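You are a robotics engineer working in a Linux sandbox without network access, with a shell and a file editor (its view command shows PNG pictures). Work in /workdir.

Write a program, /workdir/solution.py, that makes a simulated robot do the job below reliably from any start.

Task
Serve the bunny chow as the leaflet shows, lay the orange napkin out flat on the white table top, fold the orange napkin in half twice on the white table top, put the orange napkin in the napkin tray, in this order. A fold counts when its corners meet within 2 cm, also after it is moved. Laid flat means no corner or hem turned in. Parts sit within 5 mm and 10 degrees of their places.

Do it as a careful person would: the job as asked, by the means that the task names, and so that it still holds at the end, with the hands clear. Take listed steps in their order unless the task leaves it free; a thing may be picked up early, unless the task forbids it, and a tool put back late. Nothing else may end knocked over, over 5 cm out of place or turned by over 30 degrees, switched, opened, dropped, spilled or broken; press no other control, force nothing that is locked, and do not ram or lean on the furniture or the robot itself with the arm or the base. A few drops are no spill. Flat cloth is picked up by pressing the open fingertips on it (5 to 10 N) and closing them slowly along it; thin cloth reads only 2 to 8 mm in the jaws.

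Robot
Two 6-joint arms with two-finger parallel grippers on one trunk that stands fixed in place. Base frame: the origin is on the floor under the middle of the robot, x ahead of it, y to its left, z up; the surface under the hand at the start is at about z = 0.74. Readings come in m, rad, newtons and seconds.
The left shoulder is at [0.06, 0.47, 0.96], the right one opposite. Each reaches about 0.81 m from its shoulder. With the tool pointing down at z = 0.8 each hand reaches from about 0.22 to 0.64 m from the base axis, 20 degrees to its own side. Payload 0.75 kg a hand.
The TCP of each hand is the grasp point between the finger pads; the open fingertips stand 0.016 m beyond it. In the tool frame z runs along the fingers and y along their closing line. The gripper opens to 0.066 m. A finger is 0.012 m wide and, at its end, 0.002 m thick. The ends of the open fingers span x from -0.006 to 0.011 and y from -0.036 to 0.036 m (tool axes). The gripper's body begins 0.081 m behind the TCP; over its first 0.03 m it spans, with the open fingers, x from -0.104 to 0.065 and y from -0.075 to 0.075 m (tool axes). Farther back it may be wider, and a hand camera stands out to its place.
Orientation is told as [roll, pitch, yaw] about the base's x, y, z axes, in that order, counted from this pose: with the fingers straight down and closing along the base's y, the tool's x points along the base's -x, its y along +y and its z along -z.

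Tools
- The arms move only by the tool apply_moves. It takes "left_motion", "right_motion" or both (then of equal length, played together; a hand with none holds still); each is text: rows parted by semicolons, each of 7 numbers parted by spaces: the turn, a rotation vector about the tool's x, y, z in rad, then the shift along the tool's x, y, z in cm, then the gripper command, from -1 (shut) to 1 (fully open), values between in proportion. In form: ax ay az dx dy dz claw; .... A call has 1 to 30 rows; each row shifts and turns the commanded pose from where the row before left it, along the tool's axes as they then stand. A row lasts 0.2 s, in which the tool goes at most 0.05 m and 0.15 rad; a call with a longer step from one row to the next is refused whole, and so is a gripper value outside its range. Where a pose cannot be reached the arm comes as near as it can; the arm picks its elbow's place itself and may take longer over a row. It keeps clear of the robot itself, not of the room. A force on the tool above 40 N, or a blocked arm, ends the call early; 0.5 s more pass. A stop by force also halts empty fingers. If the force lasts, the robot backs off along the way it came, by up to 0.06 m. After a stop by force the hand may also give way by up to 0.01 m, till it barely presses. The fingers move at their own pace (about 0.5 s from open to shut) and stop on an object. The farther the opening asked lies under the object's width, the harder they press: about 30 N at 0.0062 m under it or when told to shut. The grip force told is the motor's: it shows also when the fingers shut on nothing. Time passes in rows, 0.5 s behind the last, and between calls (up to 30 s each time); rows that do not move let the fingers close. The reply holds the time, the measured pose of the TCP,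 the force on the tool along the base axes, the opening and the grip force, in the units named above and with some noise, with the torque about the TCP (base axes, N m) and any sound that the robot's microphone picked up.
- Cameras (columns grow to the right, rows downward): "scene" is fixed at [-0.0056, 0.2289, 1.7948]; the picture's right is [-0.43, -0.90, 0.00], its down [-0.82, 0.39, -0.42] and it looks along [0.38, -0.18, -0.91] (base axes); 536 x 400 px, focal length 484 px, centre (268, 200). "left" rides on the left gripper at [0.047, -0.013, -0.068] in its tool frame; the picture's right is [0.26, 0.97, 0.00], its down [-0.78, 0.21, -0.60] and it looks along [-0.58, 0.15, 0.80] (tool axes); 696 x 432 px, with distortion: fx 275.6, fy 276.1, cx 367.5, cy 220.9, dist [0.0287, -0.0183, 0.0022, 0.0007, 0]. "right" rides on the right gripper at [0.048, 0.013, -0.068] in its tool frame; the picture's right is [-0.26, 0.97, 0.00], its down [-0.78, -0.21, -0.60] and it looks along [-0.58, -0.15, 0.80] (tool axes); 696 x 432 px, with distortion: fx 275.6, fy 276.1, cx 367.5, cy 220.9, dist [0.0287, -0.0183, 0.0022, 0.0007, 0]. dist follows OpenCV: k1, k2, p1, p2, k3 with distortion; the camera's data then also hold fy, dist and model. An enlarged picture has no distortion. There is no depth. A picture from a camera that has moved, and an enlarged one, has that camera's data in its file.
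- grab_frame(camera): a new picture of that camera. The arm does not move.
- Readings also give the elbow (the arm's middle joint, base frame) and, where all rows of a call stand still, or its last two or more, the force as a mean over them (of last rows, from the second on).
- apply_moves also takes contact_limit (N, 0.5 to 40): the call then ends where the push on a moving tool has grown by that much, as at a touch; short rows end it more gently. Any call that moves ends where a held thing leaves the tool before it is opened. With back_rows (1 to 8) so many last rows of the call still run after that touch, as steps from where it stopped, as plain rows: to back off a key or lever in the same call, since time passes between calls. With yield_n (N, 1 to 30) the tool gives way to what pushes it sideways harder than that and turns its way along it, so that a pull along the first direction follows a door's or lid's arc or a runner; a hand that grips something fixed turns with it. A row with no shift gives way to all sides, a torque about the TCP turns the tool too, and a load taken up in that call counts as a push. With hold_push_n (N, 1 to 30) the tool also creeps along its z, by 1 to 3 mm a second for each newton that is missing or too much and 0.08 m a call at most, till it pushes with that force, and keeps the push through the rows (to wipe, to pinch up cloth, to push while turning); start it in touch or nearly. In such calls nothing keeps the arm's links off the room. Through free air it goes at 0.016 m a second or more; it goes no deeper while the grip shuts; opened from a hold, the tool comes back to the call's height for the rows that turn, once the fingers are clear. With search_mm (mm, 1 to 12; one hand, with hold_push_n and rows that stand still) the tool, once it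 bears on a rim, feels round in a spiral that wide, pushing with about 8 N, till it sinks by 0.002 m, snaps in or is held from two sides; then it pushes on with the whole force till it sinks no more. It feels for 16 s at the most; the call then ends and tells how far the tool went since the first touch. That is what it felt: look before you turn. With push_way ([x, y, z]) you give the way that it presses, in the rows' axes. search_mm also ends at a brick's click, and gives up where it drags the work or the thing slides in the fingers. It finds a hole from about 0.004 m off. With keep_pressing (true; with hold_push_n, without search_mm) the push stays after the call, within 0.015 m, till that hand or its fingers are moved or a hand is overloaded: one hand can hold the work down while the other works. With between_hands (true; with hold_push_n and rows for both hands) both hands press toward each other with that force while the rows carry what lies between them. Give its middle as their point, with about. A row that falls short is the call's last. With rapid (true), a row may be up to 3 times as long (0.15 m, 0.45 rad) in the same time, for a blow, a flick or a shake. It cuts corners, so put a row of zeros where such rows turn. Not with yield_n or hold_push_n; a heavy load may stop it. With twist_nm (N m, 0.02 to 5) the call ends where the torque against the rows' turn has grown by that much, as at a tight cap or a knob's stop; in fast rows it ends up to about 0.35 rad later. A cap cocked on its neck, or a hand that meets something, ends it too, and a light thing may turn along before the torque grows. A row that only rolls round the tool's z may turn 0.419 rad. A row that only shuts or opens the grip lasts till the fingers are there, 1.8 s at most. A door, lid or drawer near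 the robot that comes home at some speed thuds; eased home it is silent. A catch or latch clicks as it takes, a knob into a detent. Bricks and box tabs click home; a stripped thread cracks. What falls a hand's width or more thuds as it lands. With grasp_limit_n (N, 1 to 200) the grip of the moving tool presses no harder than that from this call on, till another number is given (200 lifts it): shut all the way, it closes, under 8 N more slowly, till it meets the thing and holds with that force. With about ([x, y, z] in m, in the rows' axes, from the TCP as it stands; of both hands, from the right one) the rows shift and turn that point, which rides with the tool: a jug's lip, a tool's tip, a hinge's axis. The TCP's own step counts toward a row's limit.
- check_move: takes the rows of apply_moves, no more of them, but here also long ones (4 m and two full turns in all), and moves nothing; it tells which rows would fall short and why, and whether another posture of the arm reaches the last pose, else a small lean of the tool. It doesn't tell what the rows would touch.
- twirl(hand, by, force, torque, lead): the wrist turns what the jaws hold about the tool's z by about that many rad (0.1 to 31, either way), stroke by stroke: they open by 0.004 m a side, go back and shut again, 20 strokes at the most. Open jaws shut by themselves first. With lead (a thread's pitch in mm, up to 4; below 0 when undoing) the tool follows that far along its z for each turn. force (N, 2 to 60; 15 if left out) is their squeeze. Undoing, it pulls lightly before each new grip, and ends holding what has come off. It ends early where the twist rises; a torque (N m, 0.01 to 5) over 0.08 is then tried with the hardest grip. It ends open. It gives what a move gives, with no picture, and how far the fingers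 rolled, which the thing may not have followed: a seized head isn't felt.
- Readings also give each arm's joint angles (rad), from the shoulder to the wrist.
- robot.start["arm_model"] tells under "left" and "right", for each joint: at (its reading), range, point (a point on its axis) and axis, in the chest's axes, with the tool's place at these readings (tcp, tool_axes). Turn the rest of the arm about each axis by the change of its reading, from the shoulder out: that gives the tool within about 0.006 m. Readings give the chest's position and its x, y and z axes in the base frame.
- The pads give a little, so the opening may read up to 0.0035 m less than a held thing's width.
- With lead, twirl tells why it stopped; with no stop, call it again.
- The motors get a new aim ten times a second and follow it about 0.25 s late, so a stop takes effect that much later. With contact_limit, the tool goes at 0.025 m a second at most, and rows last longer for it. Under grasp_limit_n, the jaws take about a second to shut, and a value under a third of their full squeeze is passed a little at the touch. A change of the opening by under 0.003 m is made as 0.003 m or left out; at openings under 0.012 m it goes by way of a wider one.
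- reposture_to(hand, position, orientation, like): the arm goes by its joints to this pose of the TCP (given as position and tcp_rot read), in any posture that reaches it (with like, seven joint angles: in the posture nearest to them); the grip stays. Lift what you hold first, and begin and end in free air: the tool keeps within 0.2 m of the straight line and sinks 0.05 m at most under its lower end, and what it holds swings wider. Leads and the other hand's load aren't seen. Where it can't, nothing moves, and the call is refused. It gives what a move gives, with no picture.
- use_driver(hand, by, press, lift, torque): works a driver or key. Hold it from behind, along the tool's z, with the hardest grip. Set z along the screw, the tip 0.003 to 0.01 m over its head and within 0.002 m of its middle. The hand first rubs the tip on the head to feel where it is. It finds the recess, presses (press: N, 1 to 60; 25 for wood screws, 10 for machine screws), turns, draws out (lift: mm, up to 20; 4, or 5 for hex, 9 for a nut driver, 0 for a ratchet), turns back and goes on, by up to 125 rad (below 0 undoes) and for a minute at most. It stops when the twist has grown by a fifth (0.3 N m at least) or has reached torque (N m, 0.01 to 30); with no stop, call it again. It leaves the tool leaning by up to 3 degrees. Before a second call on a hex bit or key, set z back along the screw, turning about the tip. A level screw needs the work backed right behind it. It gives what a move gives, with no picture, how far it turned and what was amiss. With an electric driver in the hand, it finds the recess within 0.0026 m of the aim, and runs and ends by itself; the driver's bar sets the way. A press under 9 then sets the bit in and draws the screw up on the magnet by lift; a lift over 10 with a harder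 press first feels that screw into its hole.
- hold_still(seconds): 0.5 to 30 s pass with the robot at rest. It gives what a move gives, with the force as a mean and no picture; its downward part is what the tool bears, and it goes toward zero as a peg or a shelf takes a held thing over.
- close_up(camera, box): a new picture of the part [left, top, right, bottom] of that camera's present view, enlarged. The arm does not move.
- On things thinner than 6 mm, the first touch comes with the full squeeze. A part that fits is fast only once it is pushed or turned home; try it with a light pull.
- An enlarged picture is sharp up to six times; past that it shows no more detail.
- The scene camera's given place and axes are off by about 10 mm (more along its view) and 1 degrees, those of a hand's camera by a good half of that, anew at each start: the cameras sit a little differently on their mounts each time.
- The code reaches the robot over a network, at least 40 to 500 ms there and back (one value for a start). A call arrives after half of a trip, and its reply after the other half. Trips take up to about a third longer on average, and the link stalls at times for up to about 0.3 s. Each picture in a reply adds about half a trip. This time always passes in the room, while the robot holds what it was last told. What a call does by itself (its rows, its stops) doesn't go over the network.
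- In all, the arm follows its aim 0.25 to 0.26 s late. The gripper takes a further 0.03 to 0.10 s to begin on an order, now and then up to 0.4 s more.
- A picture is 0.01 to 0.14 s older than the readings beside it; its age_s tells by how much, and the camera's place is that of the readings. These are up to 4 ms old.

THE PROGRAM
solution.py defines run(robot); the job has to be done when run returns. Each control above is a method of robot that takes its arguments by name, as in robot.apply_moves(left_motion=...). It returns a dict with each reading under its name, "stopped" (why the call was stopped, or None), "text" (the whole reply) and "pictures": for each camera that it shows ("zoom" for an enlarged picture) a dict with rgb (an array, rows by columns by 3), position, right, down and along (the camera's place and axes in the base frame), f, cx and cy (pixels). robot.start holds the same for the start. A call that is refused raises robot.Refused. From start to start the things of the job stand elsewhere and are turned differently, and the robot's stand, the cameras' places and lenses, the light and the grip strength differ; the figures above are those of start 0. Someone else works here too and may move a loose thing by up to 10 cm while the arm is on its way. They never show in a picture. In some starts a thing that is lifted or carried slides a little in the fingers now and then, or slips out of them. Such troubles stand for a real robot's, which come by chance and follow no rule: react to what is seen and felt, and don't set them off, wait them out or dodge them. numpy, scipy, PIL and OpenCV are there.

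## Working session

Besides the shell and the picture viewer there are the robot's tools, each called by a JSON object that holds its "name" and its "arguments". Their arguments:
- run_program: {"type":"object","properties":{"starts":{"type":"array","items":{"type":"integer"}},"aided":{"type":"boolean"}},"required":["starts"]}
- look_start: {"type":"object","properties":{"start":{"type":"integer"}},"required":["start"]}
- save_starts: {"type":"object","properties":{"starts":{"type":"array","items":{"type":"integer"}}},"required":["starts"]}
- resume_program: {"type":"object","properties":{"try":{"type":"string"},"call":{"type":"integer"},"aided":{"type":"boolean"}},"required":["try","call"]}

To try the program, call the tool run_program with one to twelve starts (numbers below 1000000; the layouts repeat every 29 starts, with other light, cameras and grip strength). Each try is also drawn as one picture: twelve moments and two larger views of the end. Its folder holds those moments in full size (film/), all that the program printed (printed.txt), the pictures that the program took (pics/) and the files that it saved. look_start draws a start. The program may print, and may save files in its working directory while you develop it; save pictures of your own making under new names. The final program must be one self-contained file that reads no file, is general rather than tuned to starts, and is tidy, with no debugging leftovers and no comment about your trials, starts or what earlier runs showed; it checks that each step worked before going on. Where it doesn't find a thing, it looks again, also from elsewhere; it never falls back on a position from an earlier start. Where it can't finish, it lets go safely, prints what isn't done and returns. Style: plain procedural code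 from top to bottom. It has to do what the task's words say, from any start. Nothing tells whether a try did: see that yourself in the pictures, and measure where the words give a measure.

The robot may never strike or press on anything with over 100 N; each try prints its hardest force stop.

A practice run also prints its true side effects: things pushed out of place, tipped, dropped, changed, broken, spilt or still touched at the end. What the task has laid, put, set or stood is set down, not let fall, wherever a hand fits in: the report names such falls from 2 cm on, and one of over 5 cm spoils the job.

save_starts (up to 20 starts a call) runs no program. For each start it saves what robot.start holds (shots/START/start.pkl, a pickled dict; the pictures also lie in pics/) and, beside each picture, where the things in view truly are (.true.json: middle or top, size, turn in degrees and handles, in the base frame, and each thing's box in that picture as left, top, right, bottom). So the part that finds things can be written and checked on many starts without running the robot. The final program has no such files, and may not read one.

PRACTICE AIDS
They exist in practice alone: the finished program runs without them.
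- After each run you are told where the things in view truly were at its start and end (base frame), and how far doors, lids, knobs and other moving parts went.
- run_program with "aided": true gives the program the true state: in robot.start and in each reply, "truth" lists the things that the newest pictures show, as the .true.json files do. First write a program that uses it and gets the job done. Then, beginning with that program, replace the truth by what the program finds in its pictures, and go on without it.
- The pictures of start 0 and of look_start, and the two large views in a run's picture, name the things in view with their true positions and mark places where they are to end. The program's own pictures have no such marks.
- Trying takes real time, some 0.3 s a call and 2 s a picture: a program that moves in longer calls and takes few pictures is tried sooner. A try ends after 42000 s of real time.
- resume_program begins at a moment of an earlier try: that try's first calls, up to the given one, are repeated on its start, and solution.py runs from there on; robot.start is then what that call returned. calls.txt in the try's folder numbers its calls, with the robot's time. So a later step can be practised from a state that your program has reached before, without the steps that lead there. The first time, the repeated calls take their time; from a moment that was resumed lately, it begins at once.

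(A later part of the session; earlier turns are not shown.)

View /workdir/v/a.png

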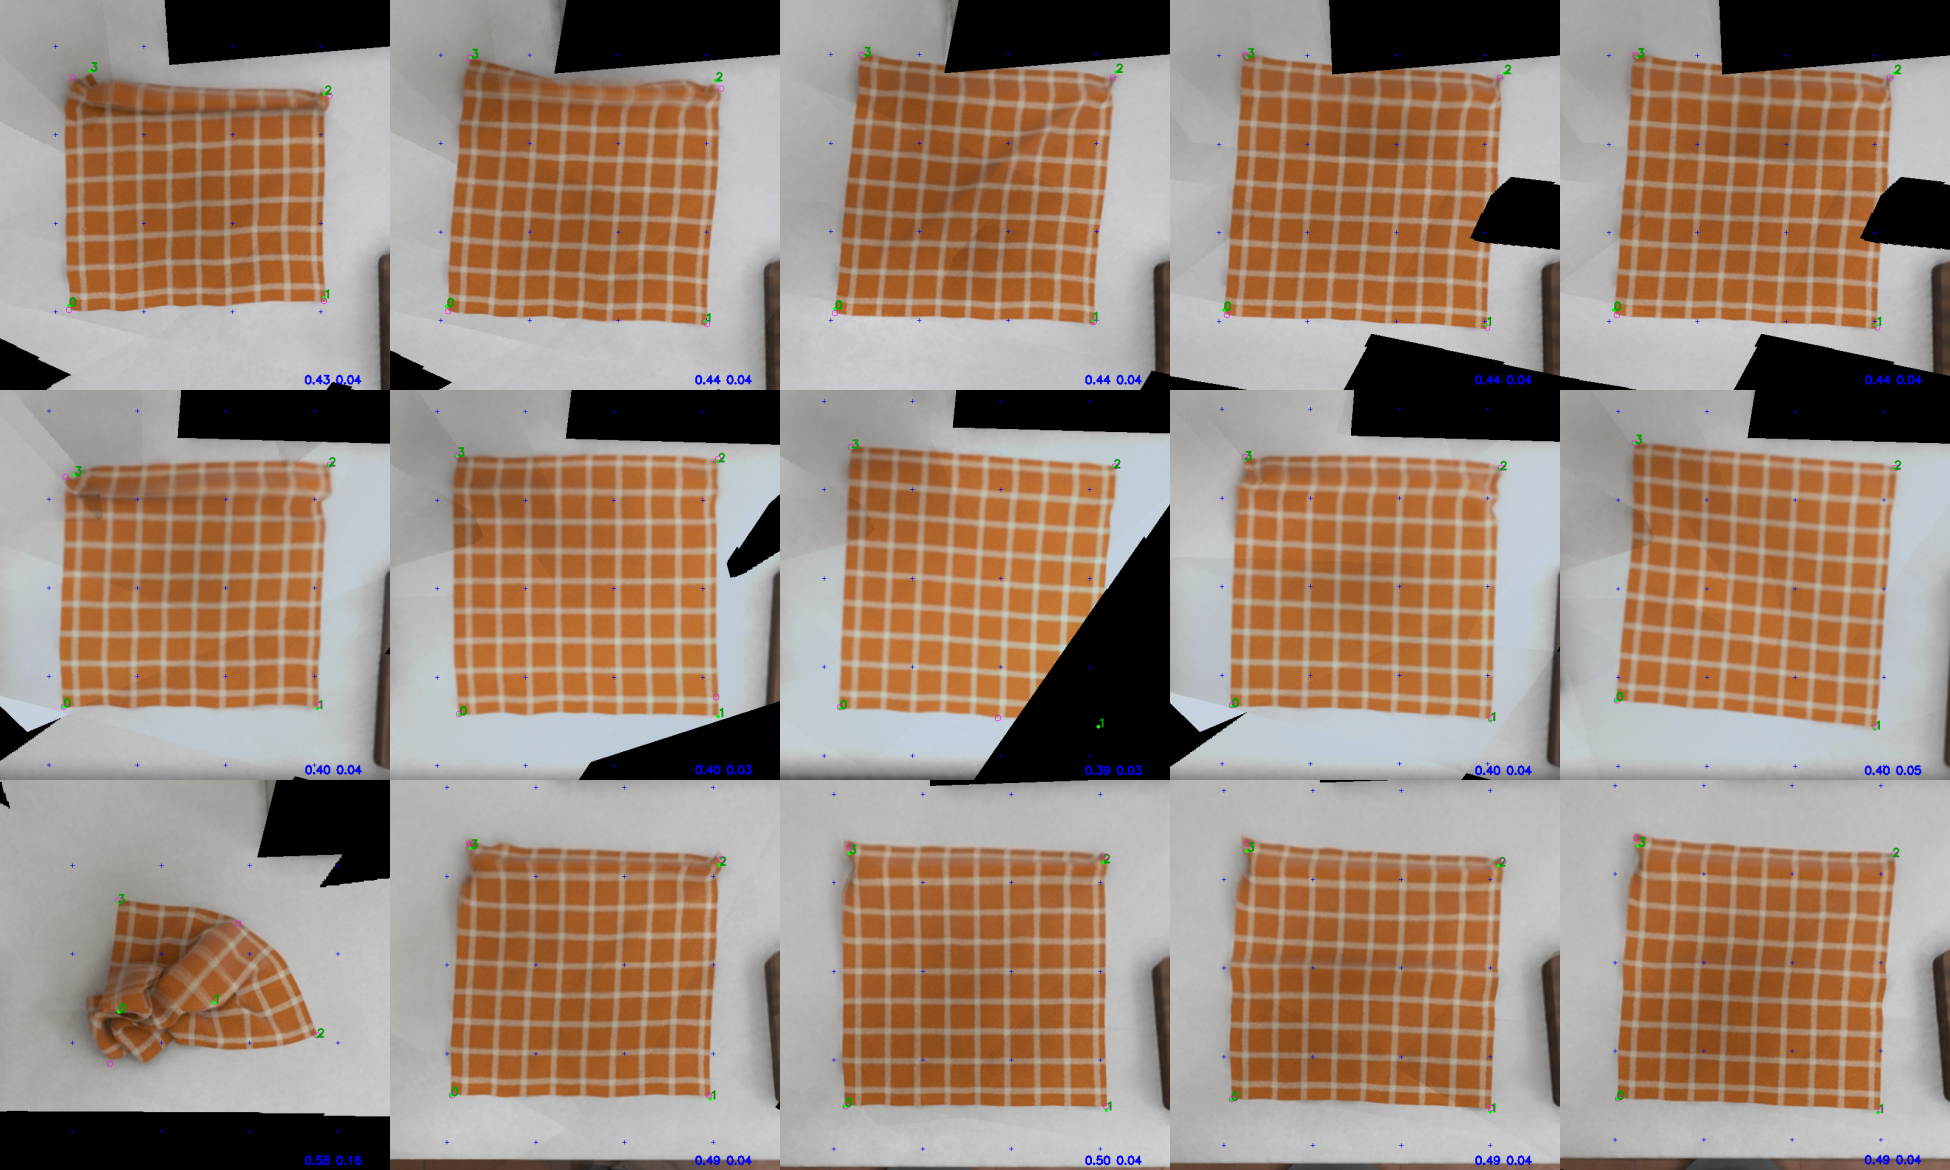

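```bash
cd /workdir && wc -l src/*.py && cat build.sh && cat src/p1_arms.py
```

```text
   294 src/p1_arms.py
   448 src/p2_sight.py
   165 src/p3_survey.py
   125 src/p4_room.py
   457 src/p5_serve.py
    73 src/p6_board.py
   326 src/p7_napkin.py
   308 src/p8_fold.py
    86 src/p9_run.py
  2282 total
#!/bin/bash
# build.sh [experiment files]: concatenates the sources into solution.py; with none, the final program
cd /workdir
if [ -n "$1" ]; then cat src/p*.py dev_hooks.py "$@" > solution.py; else cat src/p*.py | grep -v '#D$' > solution.py; fi
cat src/p*.py | grep -v '#D$' > lib.py; python3 -m py_compile solution.py lib.py
"""Serve the bunny chow, spread the napkin, fold it twice and put it in its tray.

Lengths are in metres, angles in radians.  A pose of a hand is
[x, y, z, roll, pitch, yaw], with x, y, z the point between its fingertips.
"""
import cv2
import numpy as np
from scipy import ndimage
from scipy.optimize import least_squares
from scipy.spatial.transform import Rotation

HANDS = ("left", "right")
SIDE = {"left": 1.0, "right": -1.0}
TABLE = 0.74
OPENING = 0.066
TIP = np.array([0.0035, 0.0, 0.016])
DOWN = np.diag([-1.0, 1.0, -1.0])
FLANGE = np.array([[0.0, 0.0, 1.0], [0.0, 1.0, 0.0], [-1.0, 0.0, 0.0]])
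UPPER_ARM, ELBOW_BEND, FOREARM, WRIST = np.hypot(0.3, 0.06), np.arctan2(0.06, 0.3), 0.3, 0.2
JOINT_LOW = np.array([-2.9, -1.7, 0.2, -2.0, 0.22, -2.9])
JOINT_HIGH = np.array([2.9, 1.15, 2.95, 2.0, 2.1, 2.9])
# A first guess of how far each joint trails its command when it runs backward and forward.
TRAIL = np.array([[-0.002, -0.015, -0.008, -0.002, -0.005, -0.002], [0.002, 0.0, 0.0, 0.002, 0.0, 0.002]])

JOB = {}     # the robot, its last reply and the steps that are done
ARM = {}     # for each hand: its calibration and what it was last told
PLACE = {}   # for each thing: [x, y, yaw], as last seen
LEVEL = {}   # for each thing that is not on the table top itself: the height of its underside


# ---------------------------------------------------------------- geometry

def turn(axis, angle):
    """Rotation matrices about the x (0), y (1) or z (2) axis."""
    angle = np.asarray(angle, float)
    i, j = (axis + 1) % 3, (axis + 2) % 3
    m = np.zeros(angle.shape + (3, 3))
    m[..., axis, axis] = 1.0
    m[..., i, i] = m[..., j, j] = np.cos(angle)
    m[..., j, i] = np.sin(angle)
    m[..., i, j] = -np.sin(angle)
    return m


def spin(vector):
    return Rotation.from_rotvec(vector).as_matrix()


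def spin_of(matrix):
    return Rotation.from_matrix(matrix).as_rotvec()


def wrap(angle, period=2 * np.pi):
    return (angle + period / 2) % period - period / 2


def length(v):
    return np.linalg.norm(v, axis=-1)


def unit(v):
    return v / np.maximum(length(v), 1e-9)[..., None]


def heading(v):
    return np.arctan2(v[..., 1], v[..., 0])


def way(angle):
    return np.stack([np.cos(angle), np.sin(angle)], -1)


def at_height(xy, z):
    xy = np.asarray(xy, float)[..., :2]
    return np.concatenate([xy, np.broadcast_to(z, xy.shape[:-1])[..., None]], -1)


def attitude(pose):
    """The tool's axes (as columns) at these poses."""
    return turn(2, pose[..., 5]) @ turn(1, pose[..., 4]) @ turn(0, pose[..., 3]) @ DOWN


def make_pose(hand, point, axes):
    """The pose with this point and these axes, its yaw on the turn the wrist can take."""
    pose = np.r_[point, Rotation.from_matrix(axes @ DOWN).as_euler("xyz")]
    outward = bearing(hand, point)
    pose[5] = outward + wrap(pose[5] - outward)
    return pose


def raised(pose, by):
    return pose + np.array([0, 0, by, 0, 0, 0])


def other(hand):
    return "right" if hand == "left" else "left"


# ---------------------------------------------------------------- arms

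def bearing(hand, point):
    return heading(np.asarray(point)[..., :2] - ARM[hand]["shoulder"][:2])


def forward(hand, q):
    """TCP and tool axes for these joint angles."""
    waist = turn(2, q[..., 0])
    upper = waist @ turn(1, q[..., 1] + ELBOW_BEND)
    fore = waist @ turn(1, q[..., 1] + q[..., 2] - np.pi / 2)
    axes = fore @ turn(0, q[..., 3]) @ turn(1, q[..., 4]) @ turn(0, q[..., 5]) @ FLANGE
    tcp = UPPER_ARM * upper[..., 2] + FOREARM * fore[..., 0] + WRIST * axes[..., 2]
    return ARM[hand]["shoulder"] + tcp, axes


def inverse(hand, tcp, axes, longest=UPPER_ARM + FOREARM - 1e-4):
    """Joint angles, elbow up; a pose beyond reach gives the arm stretched towards it."""
    w = tcp - WRIST * axes[..., 2] - ARM[hand]["shoulder"]
    span = np.minimum(length(w), longest)
    rise = np.arctan2(length(w[..., :2]), w[..., 2])
    upper = rise - np.arccos((UPPER_ARM ** 2 + span ** 2 - FOREARM ** 2) / (2 * UPPER_ARM * span))
    fore = np.arctan2(UPPER_ARM * np.cos(upper) - span * np.cos(rise),
                      span * np.sin(rise) - UPPER_ARM * np.sin(upper))
    m = np.swapaxes(turn(2, heading(w)) @ turn(1, fore), -1, -2) @ axes @ FLANGE.T
    return np.stack([heading(w), upper - ELBOW_BEND, fore - upper + ELBOW_BEND + np.pi / 2,
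                     np.arctan2(m[..., 1, 0], -m[..., 2, 0]), np.arccos(np.clip(m[..., 0, 0], -1, 1)),
                     np.arctan2(m[..., 0, 1], m[..., 0, 2])], -1)


def joints_for(hand, pose):
    """The joint readings at which the fingertips truly are at this pose."""
    fault, axes = ARM[hand]["fault"], attitude(pose)
    return inverse(hand, pose[..., :3] - axes @ TIP - fault[6:9], axes, 0.602) - fault[:6]


def true_tool(hand, q, fault):
    """True TCP and axes at these readings.  A fault holds the six joint offsets,
    the shift of the arm's foot, and the shift and turn of the hand's camera."""
    tcp, axes = forward(hand, q + fault[:6])
    return tcp + fault[6:9], axes


def reachable(hand, pose):
    q = joints_for(hand, pose)
    bend = q[..., 2] + ARM[hand]["fault"][2]
    return ((q > JOINT_LOW) & (q < JOINT_HIGH)).all(-1) & (bend > 0.46)


def read_tool(hand, reply):
    angles = np.r_[0.0, 0.0, 0.0, reply[hand + "_tcp_rot"]]
    return np.array(reply[hand + "_position"], float), attitude(angles)


def read_joints(hand):
    return inverse(hand, *read_tool(hand, JOB["reply"]))


def where(hand):
    """The pose at which the fingertips are now."""
    tcp, axes = true_tool(hand, read_joints(hand), ARM[hand]["fault"])
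    return make_pose(hand, tcp + axes @ TIP, axes)


def gap(hand):
    return JOB["reply"][hand + "_finger_gap"]


def begin(robot):
    for state in (JOB, ARM, PLACE, LEVEL):
        state.clear()
    JOB.update(robot=robot, reply=robot.start, done=[])
    for hand in HANDS:
        tcp, axes = read_tool(hand, robot.start)
        picture = robot.start["pictures"][hand]
        shoulder = np.add(robot.start["chest position"], robot.start["arm_model"][hand]["point"][1])
        ARM[hand] = dict(shoulder=shoulder, fault=np.zeros(15), lead=np.zeros(6), trail=TRAIL.copy(), aim=(tcp, axes),
                         opening=gap(hand), white=None, drifted=True,
                         mount=(axes.T @ (picture["position"] - tcp), axes.T @ camera_axes(picture)))
        ARM[hand]["goal"] = where(hand)


def learn_trail(hand, commands, before):
    """Note how far the joints that ran in this move trail their commands."""
    q = read_joints(hand)
    last_step = commands[-1] - commands[max(len(commands) - 4, 0)]
    for trail, sign in zip(ARM[hand]["trail"], (-1, 1)):
        ran = (sign * (q - before) > 0.008) & (sign * last_step > 0.003)
        trail += 0.35 * np.clip(commands[-1] - q - trail, -0.015, 0.015) * ran


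def step_towards(aim, tcp, axes):
    """The next aim of a tool, no farther from the last than a row may go."""
    shift, twist = tcp - aim[0], spin_of(aim[1].T @ axes)
    share = 1 / max(1.0, length(shift) / 0.049, length(twist) / 0.148)
    return aim[0] + share * shift, aim[1] @ spin(share * twist)


def play(paths, **options):
    """Run rows of [pose, opening] for one or both hands.  True if nothing stopped them."""
    count = max(len(path) for path in paths.values())
    for first in range(0, count, 30):
        motions, commands = {}, {}
        for hand, path in paths.items():
            arm = ARM[hand]
            part = np.asarray(path)[np.minimum(np.arange(first, min(first + 30, count)), len(path) - 1)]
            commands[hand] = np.vstack([inverse(hand, *arm["aim"]), joints_for(hand, part[:, :6]) + arm["lead"]])
            aims = [arm["aim"]]
            for tcp, axes in zip(*forward(hand, commands[hand][1:])):
                aims.append(step_towards(aims[-1], tcp, axes))
            rows = [np.r_[spin_of(a.T @ b), a.T @ (q - p) * 100, np.clip(2 * opening / OPENING - 1, -1, 1)]
                    for (p, a), (q, b), opening in zip(aims, aims[1:], part[:, 6])]
            motions[hand + "_motion"] = ";".join(" ".join("%.5f" % v for v in row) for row in rows)
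            arm.update(aim=aims[-1], goal=part[-1, :6], opening=part[-1, 6])
        before = {hand: read_joints(hand) for hand in paths}
        reply = JOB["reply"] = JOB["robot"].apply_moves(**motions, **options)
        for hand in paths:
            if reply["stopped"] or "hold_push_n" in options or any(key.startswith(hand + " hand") for key in reply):
                ARM[hand].update(aim=read_tool(hand, reply), goal=where(hand), lead=np.zeros(6), drifted=True)
            else:
                learn_trail(hand, commands[hand], before[hand])
        if reply["stopped"]:
            return False
    return True


def line(start, end, count, opening):
    """Rows from one pose to another that set off and arrive gently."""
    s = np.arange(1, count + 1) / count
    s = 0.5 * s + 0.25 * (1 - np.cos(np.pi * s))
    return np.c_[start + s[:, None] * (end - start), np.full(count, opening)]


def glide(routes, pace=0.03, opening=None, fine=False, **options):
    """Take the hands together through their lists of poses, by pace per row.
    A fine move keeps the lead that was learnt against the joints' friction."""
    routes = {hand: np.vstack([ARM[hand]["goal"], route]) for hand, route in routes.items()}
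    paths = {hand: [] for hand in routes}
    for leg in range(max(len(route) for route in routes.values()) - 1):
        ends = {hand: route[np.minimum([leg, leg + 1], len(route) - 1)] for hand, route in routes.items()}
        count = max(max(length(b[:3] - a[:3]) / pace, length(b[3:] - a[3:]) / min(0.1, 5 * pace))
                    for a, b in ends.values())
        for hand, (a, b) in ends.items():
            width = ARM[hand]["opening"] if opening is None else opening
            paths[hand].extend(line(a, b, int(count) + 1, width))
    if not fine:
        for hand in routes:
            ARM[hand]["lead"] = np.zeros(6)
    return play(paths, **options)


def creep(poses, pace=0.008):
    """A short, exact move: the command runs ahead of each joint by as much as that joint will trail it."""
    for hand, pose in poses.items():
        arm, q = ARM[hand], read_joints(hand)
        to_go, lag = joints_for(hand, pose) - q, inverse(hand, *arm["aim"]) - q
        back, forth = 0.7 * arm["trail"] + 0.3 * arm["trail"].mean(0)
        lead = np.where(to_go > 0.0015, np.maximum(lag, forth), np.where(to_go < -0.0015, np.minimum(lag, back), lag))
        arm["lead"] = np.clip(lead, -0.06, 0.06)
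    return glide(poses, pace, fine=True)


def trim(hands, within, tries=3):
    """Correct these hands sideways, at the height they have got to."""
    for _ in range(tries):
        misses = {hand: where(hand) - ARM[hand]["goal"] for hand in hands}
        astray = {hand: raised(ARM[hand]["goal"], miss[2]) for hand, miss in misses.items()
                  if length(miss[:2]) > within or length(wrap(miss[3:])) > 0.02}
        if not astray:
            return
        creep(astray)


def renew_aim(hand):
    """After a touch the commanded pose is known only roughly: set it anew, in free air."""
    arm = ARM[hand]
    if arm["drifted"]:
        tcp, axes = arm["aim"]
        try:
            JOB["reply"] = JOB["robot"].reposture_to(
                hand=hand, position=tcp.tolist(), like=JOB["reply"][hand + "_joint angles"],
                orientation=Rotation.from_matrix(axes @ DOWN).as_euler("xyz").tolist())
            arm["drifted"] = False
        except JOB["robot"].Refused:
            pass


def set_opening(hands, opening, rows=1, **options):
    """Move the fingers to this opening in so many rows, with the hands still."""
    steps = np.arange(1, rows + 1) / rows
    return play({hand: [np.r_[ARM[hand]["goal"], gap(hand) + s * (opening - gap(hand))] for s in steps]
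                 for hand in hands}, **options)


def rest_pose(hand):
    return np.array([0.3, 0.46 * SIDE[hand], 1.0, 0.0, 0.0, 0.0])
```

```bash
cd /workdir && cat src/p7_napkin.py
```

```text
# ---------------------------------------------------------------- seeing the napkin

def cloth_map(views, middle, radius, step):
    """A grid of points on the table, and how much each looks like the napkin; NaN where it is not seen."""
    points = at_height(grid(middle - radius, middle + radius, step), TABLE + 0.002)
    like = from_above(views, [likeness(view, "cloth") for view in views], points)
    for name in ("board", "tray"):
        like[distance_to(name, points)[0] < 0.004] = 0.0
    return points[..., :2], like


def find_corners(views, middle, radius, step=0.002):
    """Square corners of the cloth that lie flat on the table, as rows of [x, y, the way inward, score]."""
    half = int(0.04 / step)
    points, like = cloth_map(views, middle, radius + half * step, step)
    like, points = np.nan_to_num(like, nan=0.5), points[half:-half, half:-half]
    offsets, angles, scores = grid((-half * step,) * 2, ((half + 0.5) * step,) * 2, step), np.arange(0, 2 * np.pi, 0.08), []
    for angle in angles:
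        u, v = offsets @ way(angle - np.pi / 4), offsets @ way(angle + np.pi / 4)
        zones = [(like, (np.minimum(u, v) > 0.001) & (np.maximum(u, v) < 0.009))]
        for across, along in ((u, v), (v, u)):
            zones += [(image, (np.abs(across - side) < 0.002) & (np.abs(along - 0.018) < 0.018)) for image, side in ((like, 0.003), (1 - like, -0.003))]
        scores.append(np.prod([cv2.matchTemplate(image, (zone / zone.sum()).astype(np.float32), cv2.TM_CCORR) for image, zone in zones], 0))
    best, inward = np.max(scores, 0), angles[np.argmax(scores, 0)]
    peaks = (best == ndimage.maximum_filter(best, half)) & (best > 0.3)
    return np.c_[points[peaks], inward[peaks], best[peaks]][np.argsort(-best[peaks])]


def see_napkin():
    """Look down on the napkin until all of its outline has been seen.  Gives the pictures, or None."""
    for shift in (None, 0.03, -0.04):
        if shift or JOB["cloth"] is None:
            for hand in HANDS:
                travel(hand, overview_poses(hand, (shift or 0.0) * SIDE[hand])[0])
            JOB["cloth"] = find_cloth(overview(HANDS, shift or 0.0), (0.15, -0.4), (0.8, 0.7))
        if JOB["cloth"] is None:
            continue
        middle = (JOB["cloth"].min(0) + JOB["cloth"].max(0)) / 2
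        views, targets = [], [middle + [0.06, -0.03], middle + [-0.06, 0.0]]
        while targets and len(views) < 5:
            views.append(look_at("left", targets.pop(), 0.35))
            JOB["cloth"] = find_cloth(views, middle - 0.3, middle + 0.3, 0.002)
            if JOB["cloth"] is not None and not targets:
                around = JOB["cloth"] + 0.012 * unit(JOB["cloth"] - JOB["cloth"].mean(0))
                hidden = np.isnan(from_above(views, [likeness(view, "table") for view in views], at_height(around[None], TABLE))[0])
                targets = [around[hidden][hidden.sum() // 2]] if hidden.sum() > 2 else []
        if JOB["cloth"] is not None:
            return views
    return None


DIAGONAL = 0.416


def cloth_box():
    """The middle and the turn of the smallest rectangle around the napkin."""
    middle, _, degrees = cv2.minAreaRect((JOB["cloth"] * 1000).astype(np.float32))
    return np.r_[np.array(middle) / 1000, wrap(np.radians(degrees), np.pi / 2)]


def cloth_share():
    """The share of its full area that the napkin covers."""
    return cv2.contourArea((JOB["cloth"] * 1000).astype(np.float32)) / (1000 * NAPKIN) ** 2


def spread_corners(views):
    """The corners of the spread napkin: far left, near left, near right, far right.
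    For one that is turned in, the middle of the fold stands in with a score of 0."""
    box = cloth_box()
    found, corners = find_corners(views, box[:2], 0.24), []
    for outward in box[2] + np.pi / 4 + np.arange(4) * np.pi / 2:
        out, aside = own_frame(np.r_[box[:2], outward], JOB["cloth"]).T
        tip = JOB["cloth"][out.argmax()]
        near = found[(length(found[:, :2] - tip) < 0.016) & (np.abs(wrap(found[:, 2] - outward - np.pi)) < 0.5)]
        corners.append(near[0] if len(near) else np.r_[JOB["cloth"][(out - 0.25 * np.abs(aside)).argmax()], outward + np.pi, 0.0])
    return np.array(corners)


def side_lengths(corners):
    return np.sort(length(corners[:, :2] - np.roll(corners[:, :2], 1, 0)))


def blunt_corners():
    """Where the napkin's outline juts out, as rows like those of find_corners: a corner may be turned in there."""
    hull = cv2.approxPolyDP(cv2.convexHull((JOB["cloth"] * 1000).astype(np.float32)), 11, True)[:, 0] / 1000
    inward = unit(np.roll(hull, 1, 0) - hull) + unit(np.roll(hull, -1, 0) - hull)
    return np.c_[hull, heading(inward), 0.1 * length(inward)][length(inward) > 0.7]


def corner_pair(views):
    """Two corners that seem to be the ends of the far hem, by hand, or None."""
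    if cloth_share() > 0.6:
        return dict(zip(HANDS, spread_corners(views)[[0, 3]]))
    found = find_corners(views, JOB["cloth"].mean(0), 0.24)[:8]
    found = np.vstack([found, *(corner for corner in blunt_corners() if (length(found[:, :2] - corner[:2]) > 0.03).all())])
    print('   found', found.round(2).tolist())  #D
    pairs = [(a[3] + b[3] + 6 * min(length(a[:2] - b[:2]), 0.24) + a[1] - b[1] + 5 * (a[0] + b[0]), i, j)
             for i, a in enumerate(found) for j, b in enumerate(found) if a[1] > b[1] and 0.13 < length(a[:2] - b[:2]) < NAPKIN + 0.02]
    return dict(zip(HANDS, found[list(max(pairs)[1:])])) if pairs else None


# ---------------------------------------------------------------- handling the napkin

PINCH = 0.036
LEAN = -0.45


def cloth_pose(hand, point, height, yaw, opening=0.0, lean=0.0):
    """The pose nearest to this lean that reaches this point with this yaw, and its cost.  For a pinch, the fingertips are level."""
    angles = combinations(np.arange(-0.9, 0.91, 0.075) if opening < PINCH / 2 else [0.0], np.arange(-0.9, 0.91, 0.075), [yaw])
    poses = unwound(hand, np.c_[np.tile(at_height(point, TABLE + height), (len(angles), 1)), angles])
    cost = awkwardness(hand, poses, np.full(len(poses), opening), ["heap"]) + (angles[:, :2] - [0, lean]) ** 2 @ [4 + 800 * opening, 4]
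    return poses[cost.argmin()], cost.min()


def holds(hands):
    return all(gap(hand) > 0.001 for hand in hands)


def close_along(openings):
    """Close the fingers slowly to these openings while the hands creep, which keeps them closing evenly against the cloth."""
    rows = int(max(gap(hand) - opening for hand, opening in openings.items()) / 0.006) + 1
    return play({hand: [np.r_[raised(ARM[hand]["goal"], 0.0001 * step), gap(hand) + (opening - gap(hand)) * step / rows]
                        for step in range(1, rows + 1)] for hand, opening in openings.items()})


def gather(poses, openings, rest):
    """Press the open fingertips on the cloth and close them along it to the opening that is to remain: a ridge rises between them."""
    for hand in poses:
        ARM[hand]["opening"] = openings[hand]
    glide({hand: raised(pose, 0.04) for hand, pose in poses.items()}, pace=0.015, grasp_limit_n=200)
    lower(poses, [0.022, 0.01, 0.003])
    for _ in range(3):
        press(poses, V['force'], 0.012)
        print('   touch', *[(str(((where(h) - poses[h]) * 1e3).round()[:3].astype(int)) + ' %.0fN %.0f' % (push_felt(h), gap(h) * 1e3)) for h in poses], end='')  #D
        if close_along(dict.fromkeys(poses, rest)) or max(map(gap, poses)) < rest + 0.004:
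            break
    print(' loose', [round(gap(h) * 1e3) for h in poses], end='')  #D


def shut(hands):
    """Shut the fingers on the ridge between them.  True if all hands hold it."""
    if max(map(gap, hands)) > 0.017:
        close_along(dict.fromkeys(hands, 0.013))
    for _ in range(3):
        play({hand: [np.r_[raised(ARM[hand]["goal"], 0.0001), 0.0]] for hand in hands})
        if all(JOB["reply"][hand + "_grasp_force"] > 15 or gap(hand) < 0.004 for hand in hands):
            break
    print(' gap', [(gap(h), round(JOB['reply'][h + '_grasp_force'])) for h in hands], _, [round((where(h)[2] - TABLE) * 1e3) for h in hands])  #D
    return holds(hands)


def lift_off(hands, height=0.07):
    glide({hand: raised(where(hand), height) for hand in hands}, pace=0.015)
    for hand in hands:
        renew_aim(hand)


def smooth_down(poses, shift=(0.0, 0.0)):
    """Set the pinched cloth down, and stroke the pinch flat with the fingers, which open as the hands go on by this shift."""
    lower(poses, [0.014, 0.003])
    press(poses, 4.0, 0.012)
    steps = np.linspace(0.3, 1, 8)[:, None]
    play({hand: np.r_[ARM[hand]["goal"], 0.0] + steps * np.r_[shift, 0, 0, 0, 0, PINCH + 0.01] for hand in poses})
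    lift_off(poses)


def hover(poses):
    """Bring the open hands over these poses; a hand that has none goes out of the way."""
    for hand in HANDS:
        if hand not in poses:
            park(hand)
    for hand in sorted(poses, key=lambda hand: abs(ARM[hand]["goal"][1])):
        travel(hand, raised(backed(poses[hand], 0.06), 0.02), OPENING, skip=["heap"])


def closer_corner(hand, corner):
    """A corner as this hand's own camera shows it; the corner as given if only cloth is seen there, else None."""
    view = look(hand)
    found = find_corners([view], corner[:2], 0.02)
    if len(found) and found[0, 3] > 0.45 and abs(wrap(found[0, 2] - corner[2])) < 0.5:
        print('   corner', hand, (found[0] - corner).round(3))  #D
        return found[0]
    like = np.nan_to_num(cloth_map([view], corner[:2] + 0.03 * way(corner[2]), 0.01, 0.002)[1], nan=1.0).mean()
    print('   no corner', hand, like, found[:1])  #D
    return corner if like > 0.5 else None


def corner_pose(hand, corner):
    """The pose and cost of a pinch at this corner whose ridge runs about along the hem to the other hand."""
    hem, side = corner[2] + SIDE[hand] * np.pi / 4, corner[2] - SIDE[hand] * np.pi / 4
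    plans = []
    for twist in np.arange(-0.6, 0.61, 0.15):
        inset = np.array([0.013, 0.005]) + PINCH / 2 * np.abs([np.sin(twist), np.cos(twist)])
        pose, cost = cloth_pose(hand, corner[:2] + inset @ way(np.array([hem, side])), 0.0, hem + twist, PINCH, LEAN)
        plans.append((pose, cost + 4 * abs(twist)))
    return min(plans, key=lambda plan: plan[1])


def slide(route, opening=0.0):
    """Press the fingertips on the cloth at the first of these poses and slide it along the table through the others."""
    hover(route[0])
    glide({hand: raised(pose, 0.04) for hand, pose in route[0].items()}, pace=0.015, opening=opening)
    lower(route[0], [0.022, 0.012, 0.004])
    for poses in route[1:]:
        press(poses, 4.0, 0.012)
        glide({hand: raised(pose, 0.003) for hand, pose in poses.items()}, pace=0.01, fine=True)
    lift_off(route[0])


def stroke(start, shift):
    """Draw this point of the cloth along the table, with the hand that reaches it best."""
    plans = []
    for hand in HANDS:
        yaw = bearing(hand, start + shift / 2)
        (first, first_cost), (last, last_cost) = (cloth_pose(hand, point, 0.0, yaw) for point in (start, start + shift))
        plans.append((first_cost + last_cost, hand, first, last))
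    cost, hand, first, last = min(plans, key=lambda plan: plan[0])
    print('   stroke', hand, round(cost, 1), first[:2], shift)  #D
    if cost < 100:
        slide([{hand: first}, {hand: last}])


def outward_stroke(hand, corner, inward, pull):
    """The first and last pose of a fingertip that draws this corner outward, from as near to it as the hand reaches."""
    plans = []
    for inset, twist in combinations([0.016, 0.04, 0.07, 0.1], [-0.8, 0.0, 0.8]):
        last, cost = cloth_pose(hand, corner + (inset - pull) * inward, 0.0, bearing(hand, corner) + twist)
        first = last + np.r_[pull * inward, 0, 0, 0, 0]
        plans.append((cost + strain(hand, first) + 150 * inset, first, last))
    print('   pull', hand, round(min(p[0] for p in plans), 1), round(pull, 3))  #D
    return min(plans, key=lambda plan: plan[0])[1:]


def tighten(corners, diagonal, rather):
    """Draw the ridges out of the napkin: two fingertips pull the ends of its slacker diagonal apart; of two alike, rather this one."""
    slacks = diagonal - length(corners[:2, :2] - corners[2:, :2])
    first = (slacks + 0.012 * (corners[:2, 3] * corners[2:, 3] == 0) + 0.008 * (np.arange(2) == rather)).argmax()
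    ends, pull = corners[[first, first + 2]], np.clip(slacks[first] / 2 + 0.004, 0.008, 0.028)
    across = ends[1, :2] - ends[0, :2]
    strokes = {hand: outward_stroke(hand, end[:2], SIDE[hand] * unit(across), pull) for hand, end in zip(HANDS, ends)}
    slide([{hand: strokes[hand][step] for hand in HANDS} for step in (0, 1)])


def pair_poses(place, span, ahead, height, opening=0.0):
    """Both hands, leaning outward, at the ends of a line that runs across this place, so far ahead of it."""
    return {hand: cloth_pose(hand, laid([ahead, SIDE[hand] * span / 2], place), height, place[2] - SIDE[hand] * np.pi / 2, opening, LEAN)[0]
            for hand in HANDS}


def glide_pair(route, pace=0.015):
    glide({hand: [poses[hand] for poses in route] for hand in HANDS}, pace)


def hands_span():
    return length(where("left")[:2] - where("right")[:2])


def stretch(place, span, ahead, height):
    """Part the hands until the cloth between them holds them back.  Gives the span at which it is just taut."""
    for span in np.arange(span + 0.01, 0.33, 0.01):
        creep(pair_poses(place, span, ahead, height))
        if span - hands_span() > 0.004 or not holds(HANDS):
            break
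    return hands_span() - 0.004


def hang_and_lay():
    """Lift the napkin by the two corners in hand, let it hang free and draw it down onto its place."""
    place, span = np.r_[JOB["spot"], 0.0], min(0.22, hands_span())
    glide_pair([{hand: raised(where(hand), 0.04) for hand in HANDS}, pair_poses(place, span, -0.11, 0.31)], 0.02)
    span = stretch(place, span, -0.11, 0.31)
    print('   span', span, [gap(h) for h in HANDS]); nap()  #D
    glide_pair([pair_poses(place, span, ahead, height)
                for ahead, height in ((-0.163, 0.29), (-0.078, 0.188), (0.022, 0.104), (0.128, 0.05))], 0.02)
    glide_pair([pair_poses(place, span, 0.122, 0.02)], 0.01)
    nap()  #D
    smooth_down(pair_poses(place, span, 0.122, 0.0, PINCH / 3), (0.023, 0.0))
    JOB["cloth"] = JOB["spot"] + circle(0.1)


def take_corners(corners):
    """Pinch these corners, each with its hand.  True if both are held."""
    hover({hand: corner_pose(hand, corners[hand])[0] for hand in HANDS})
    seen = {hand: closer_corner(hand, corners[hand]) for hand in HANDS}
    if any(corner is None for corner in seen.values()):
        return False
    poses = {hand: corner_pose(hand, seen[hand])[0] for hand in HANDS}
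    print('   take', poses)  #D
    gather(poses, dict.fromkeys(HANDS, PINCH), 0.013)
    if shut(poses):
        return True
    smooth_down(poses)
    return False


def lay_flat():
    """Spread the napkin on its place.  Gives its corners once it is seen to lie flat, else None."""
    pulls = lifts = 0
    while lifts < 4:
        views = see_napkin()
        if views is None:
            return None
        corners, share = spread_corners(views), cloth_share()
        slack = max(DIAGONAL - length(corners[:2, :2] - corners[2:, :2]).min(), 0.293 - side_lengths(corners)[0])
        nap('LAY share %.3f slack %.0f %s' % (share, slack * 1e3, corners[:, 3].round(2))); topmap('lay', views, cloth_box()[:2], marks=corners[:, :2])  #D
        if corners[:, 3].min() > 0 and share > 0.935 - 0.007 * pulls and slack < 0.01 + 0.002 * pulls:
            JOB["offsets"] = stripe_offsets(views)
            return corners
        if share > 0.8 and pulls < 4:
            pulls += 1
            tighten(corners, DIAGONAL, pulls % 2)
            continue
        pair, pulls, lifts = corner_pair(views), 0, lifts + 1
        if pair is None:
            return None
        print('   pair', [pair[h].round(3) for h in HANDS])  #D
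        hand = max(HANDS, key=lambda hand: corner_pose(hand, pair[hand])[1])
        if corner_pose(hand, pair[hand])[1] > 3:
            start = pair[hand][:2] + 0.02 * way(pair[hand][2])
            stroke(start, np.clip(JOB["spot"] + [0.05, SIDE[hand] * 0.12] - start, -0.08, 0.08))
        elif take_corners(pair):
            hang_and_lay()
    return None
```

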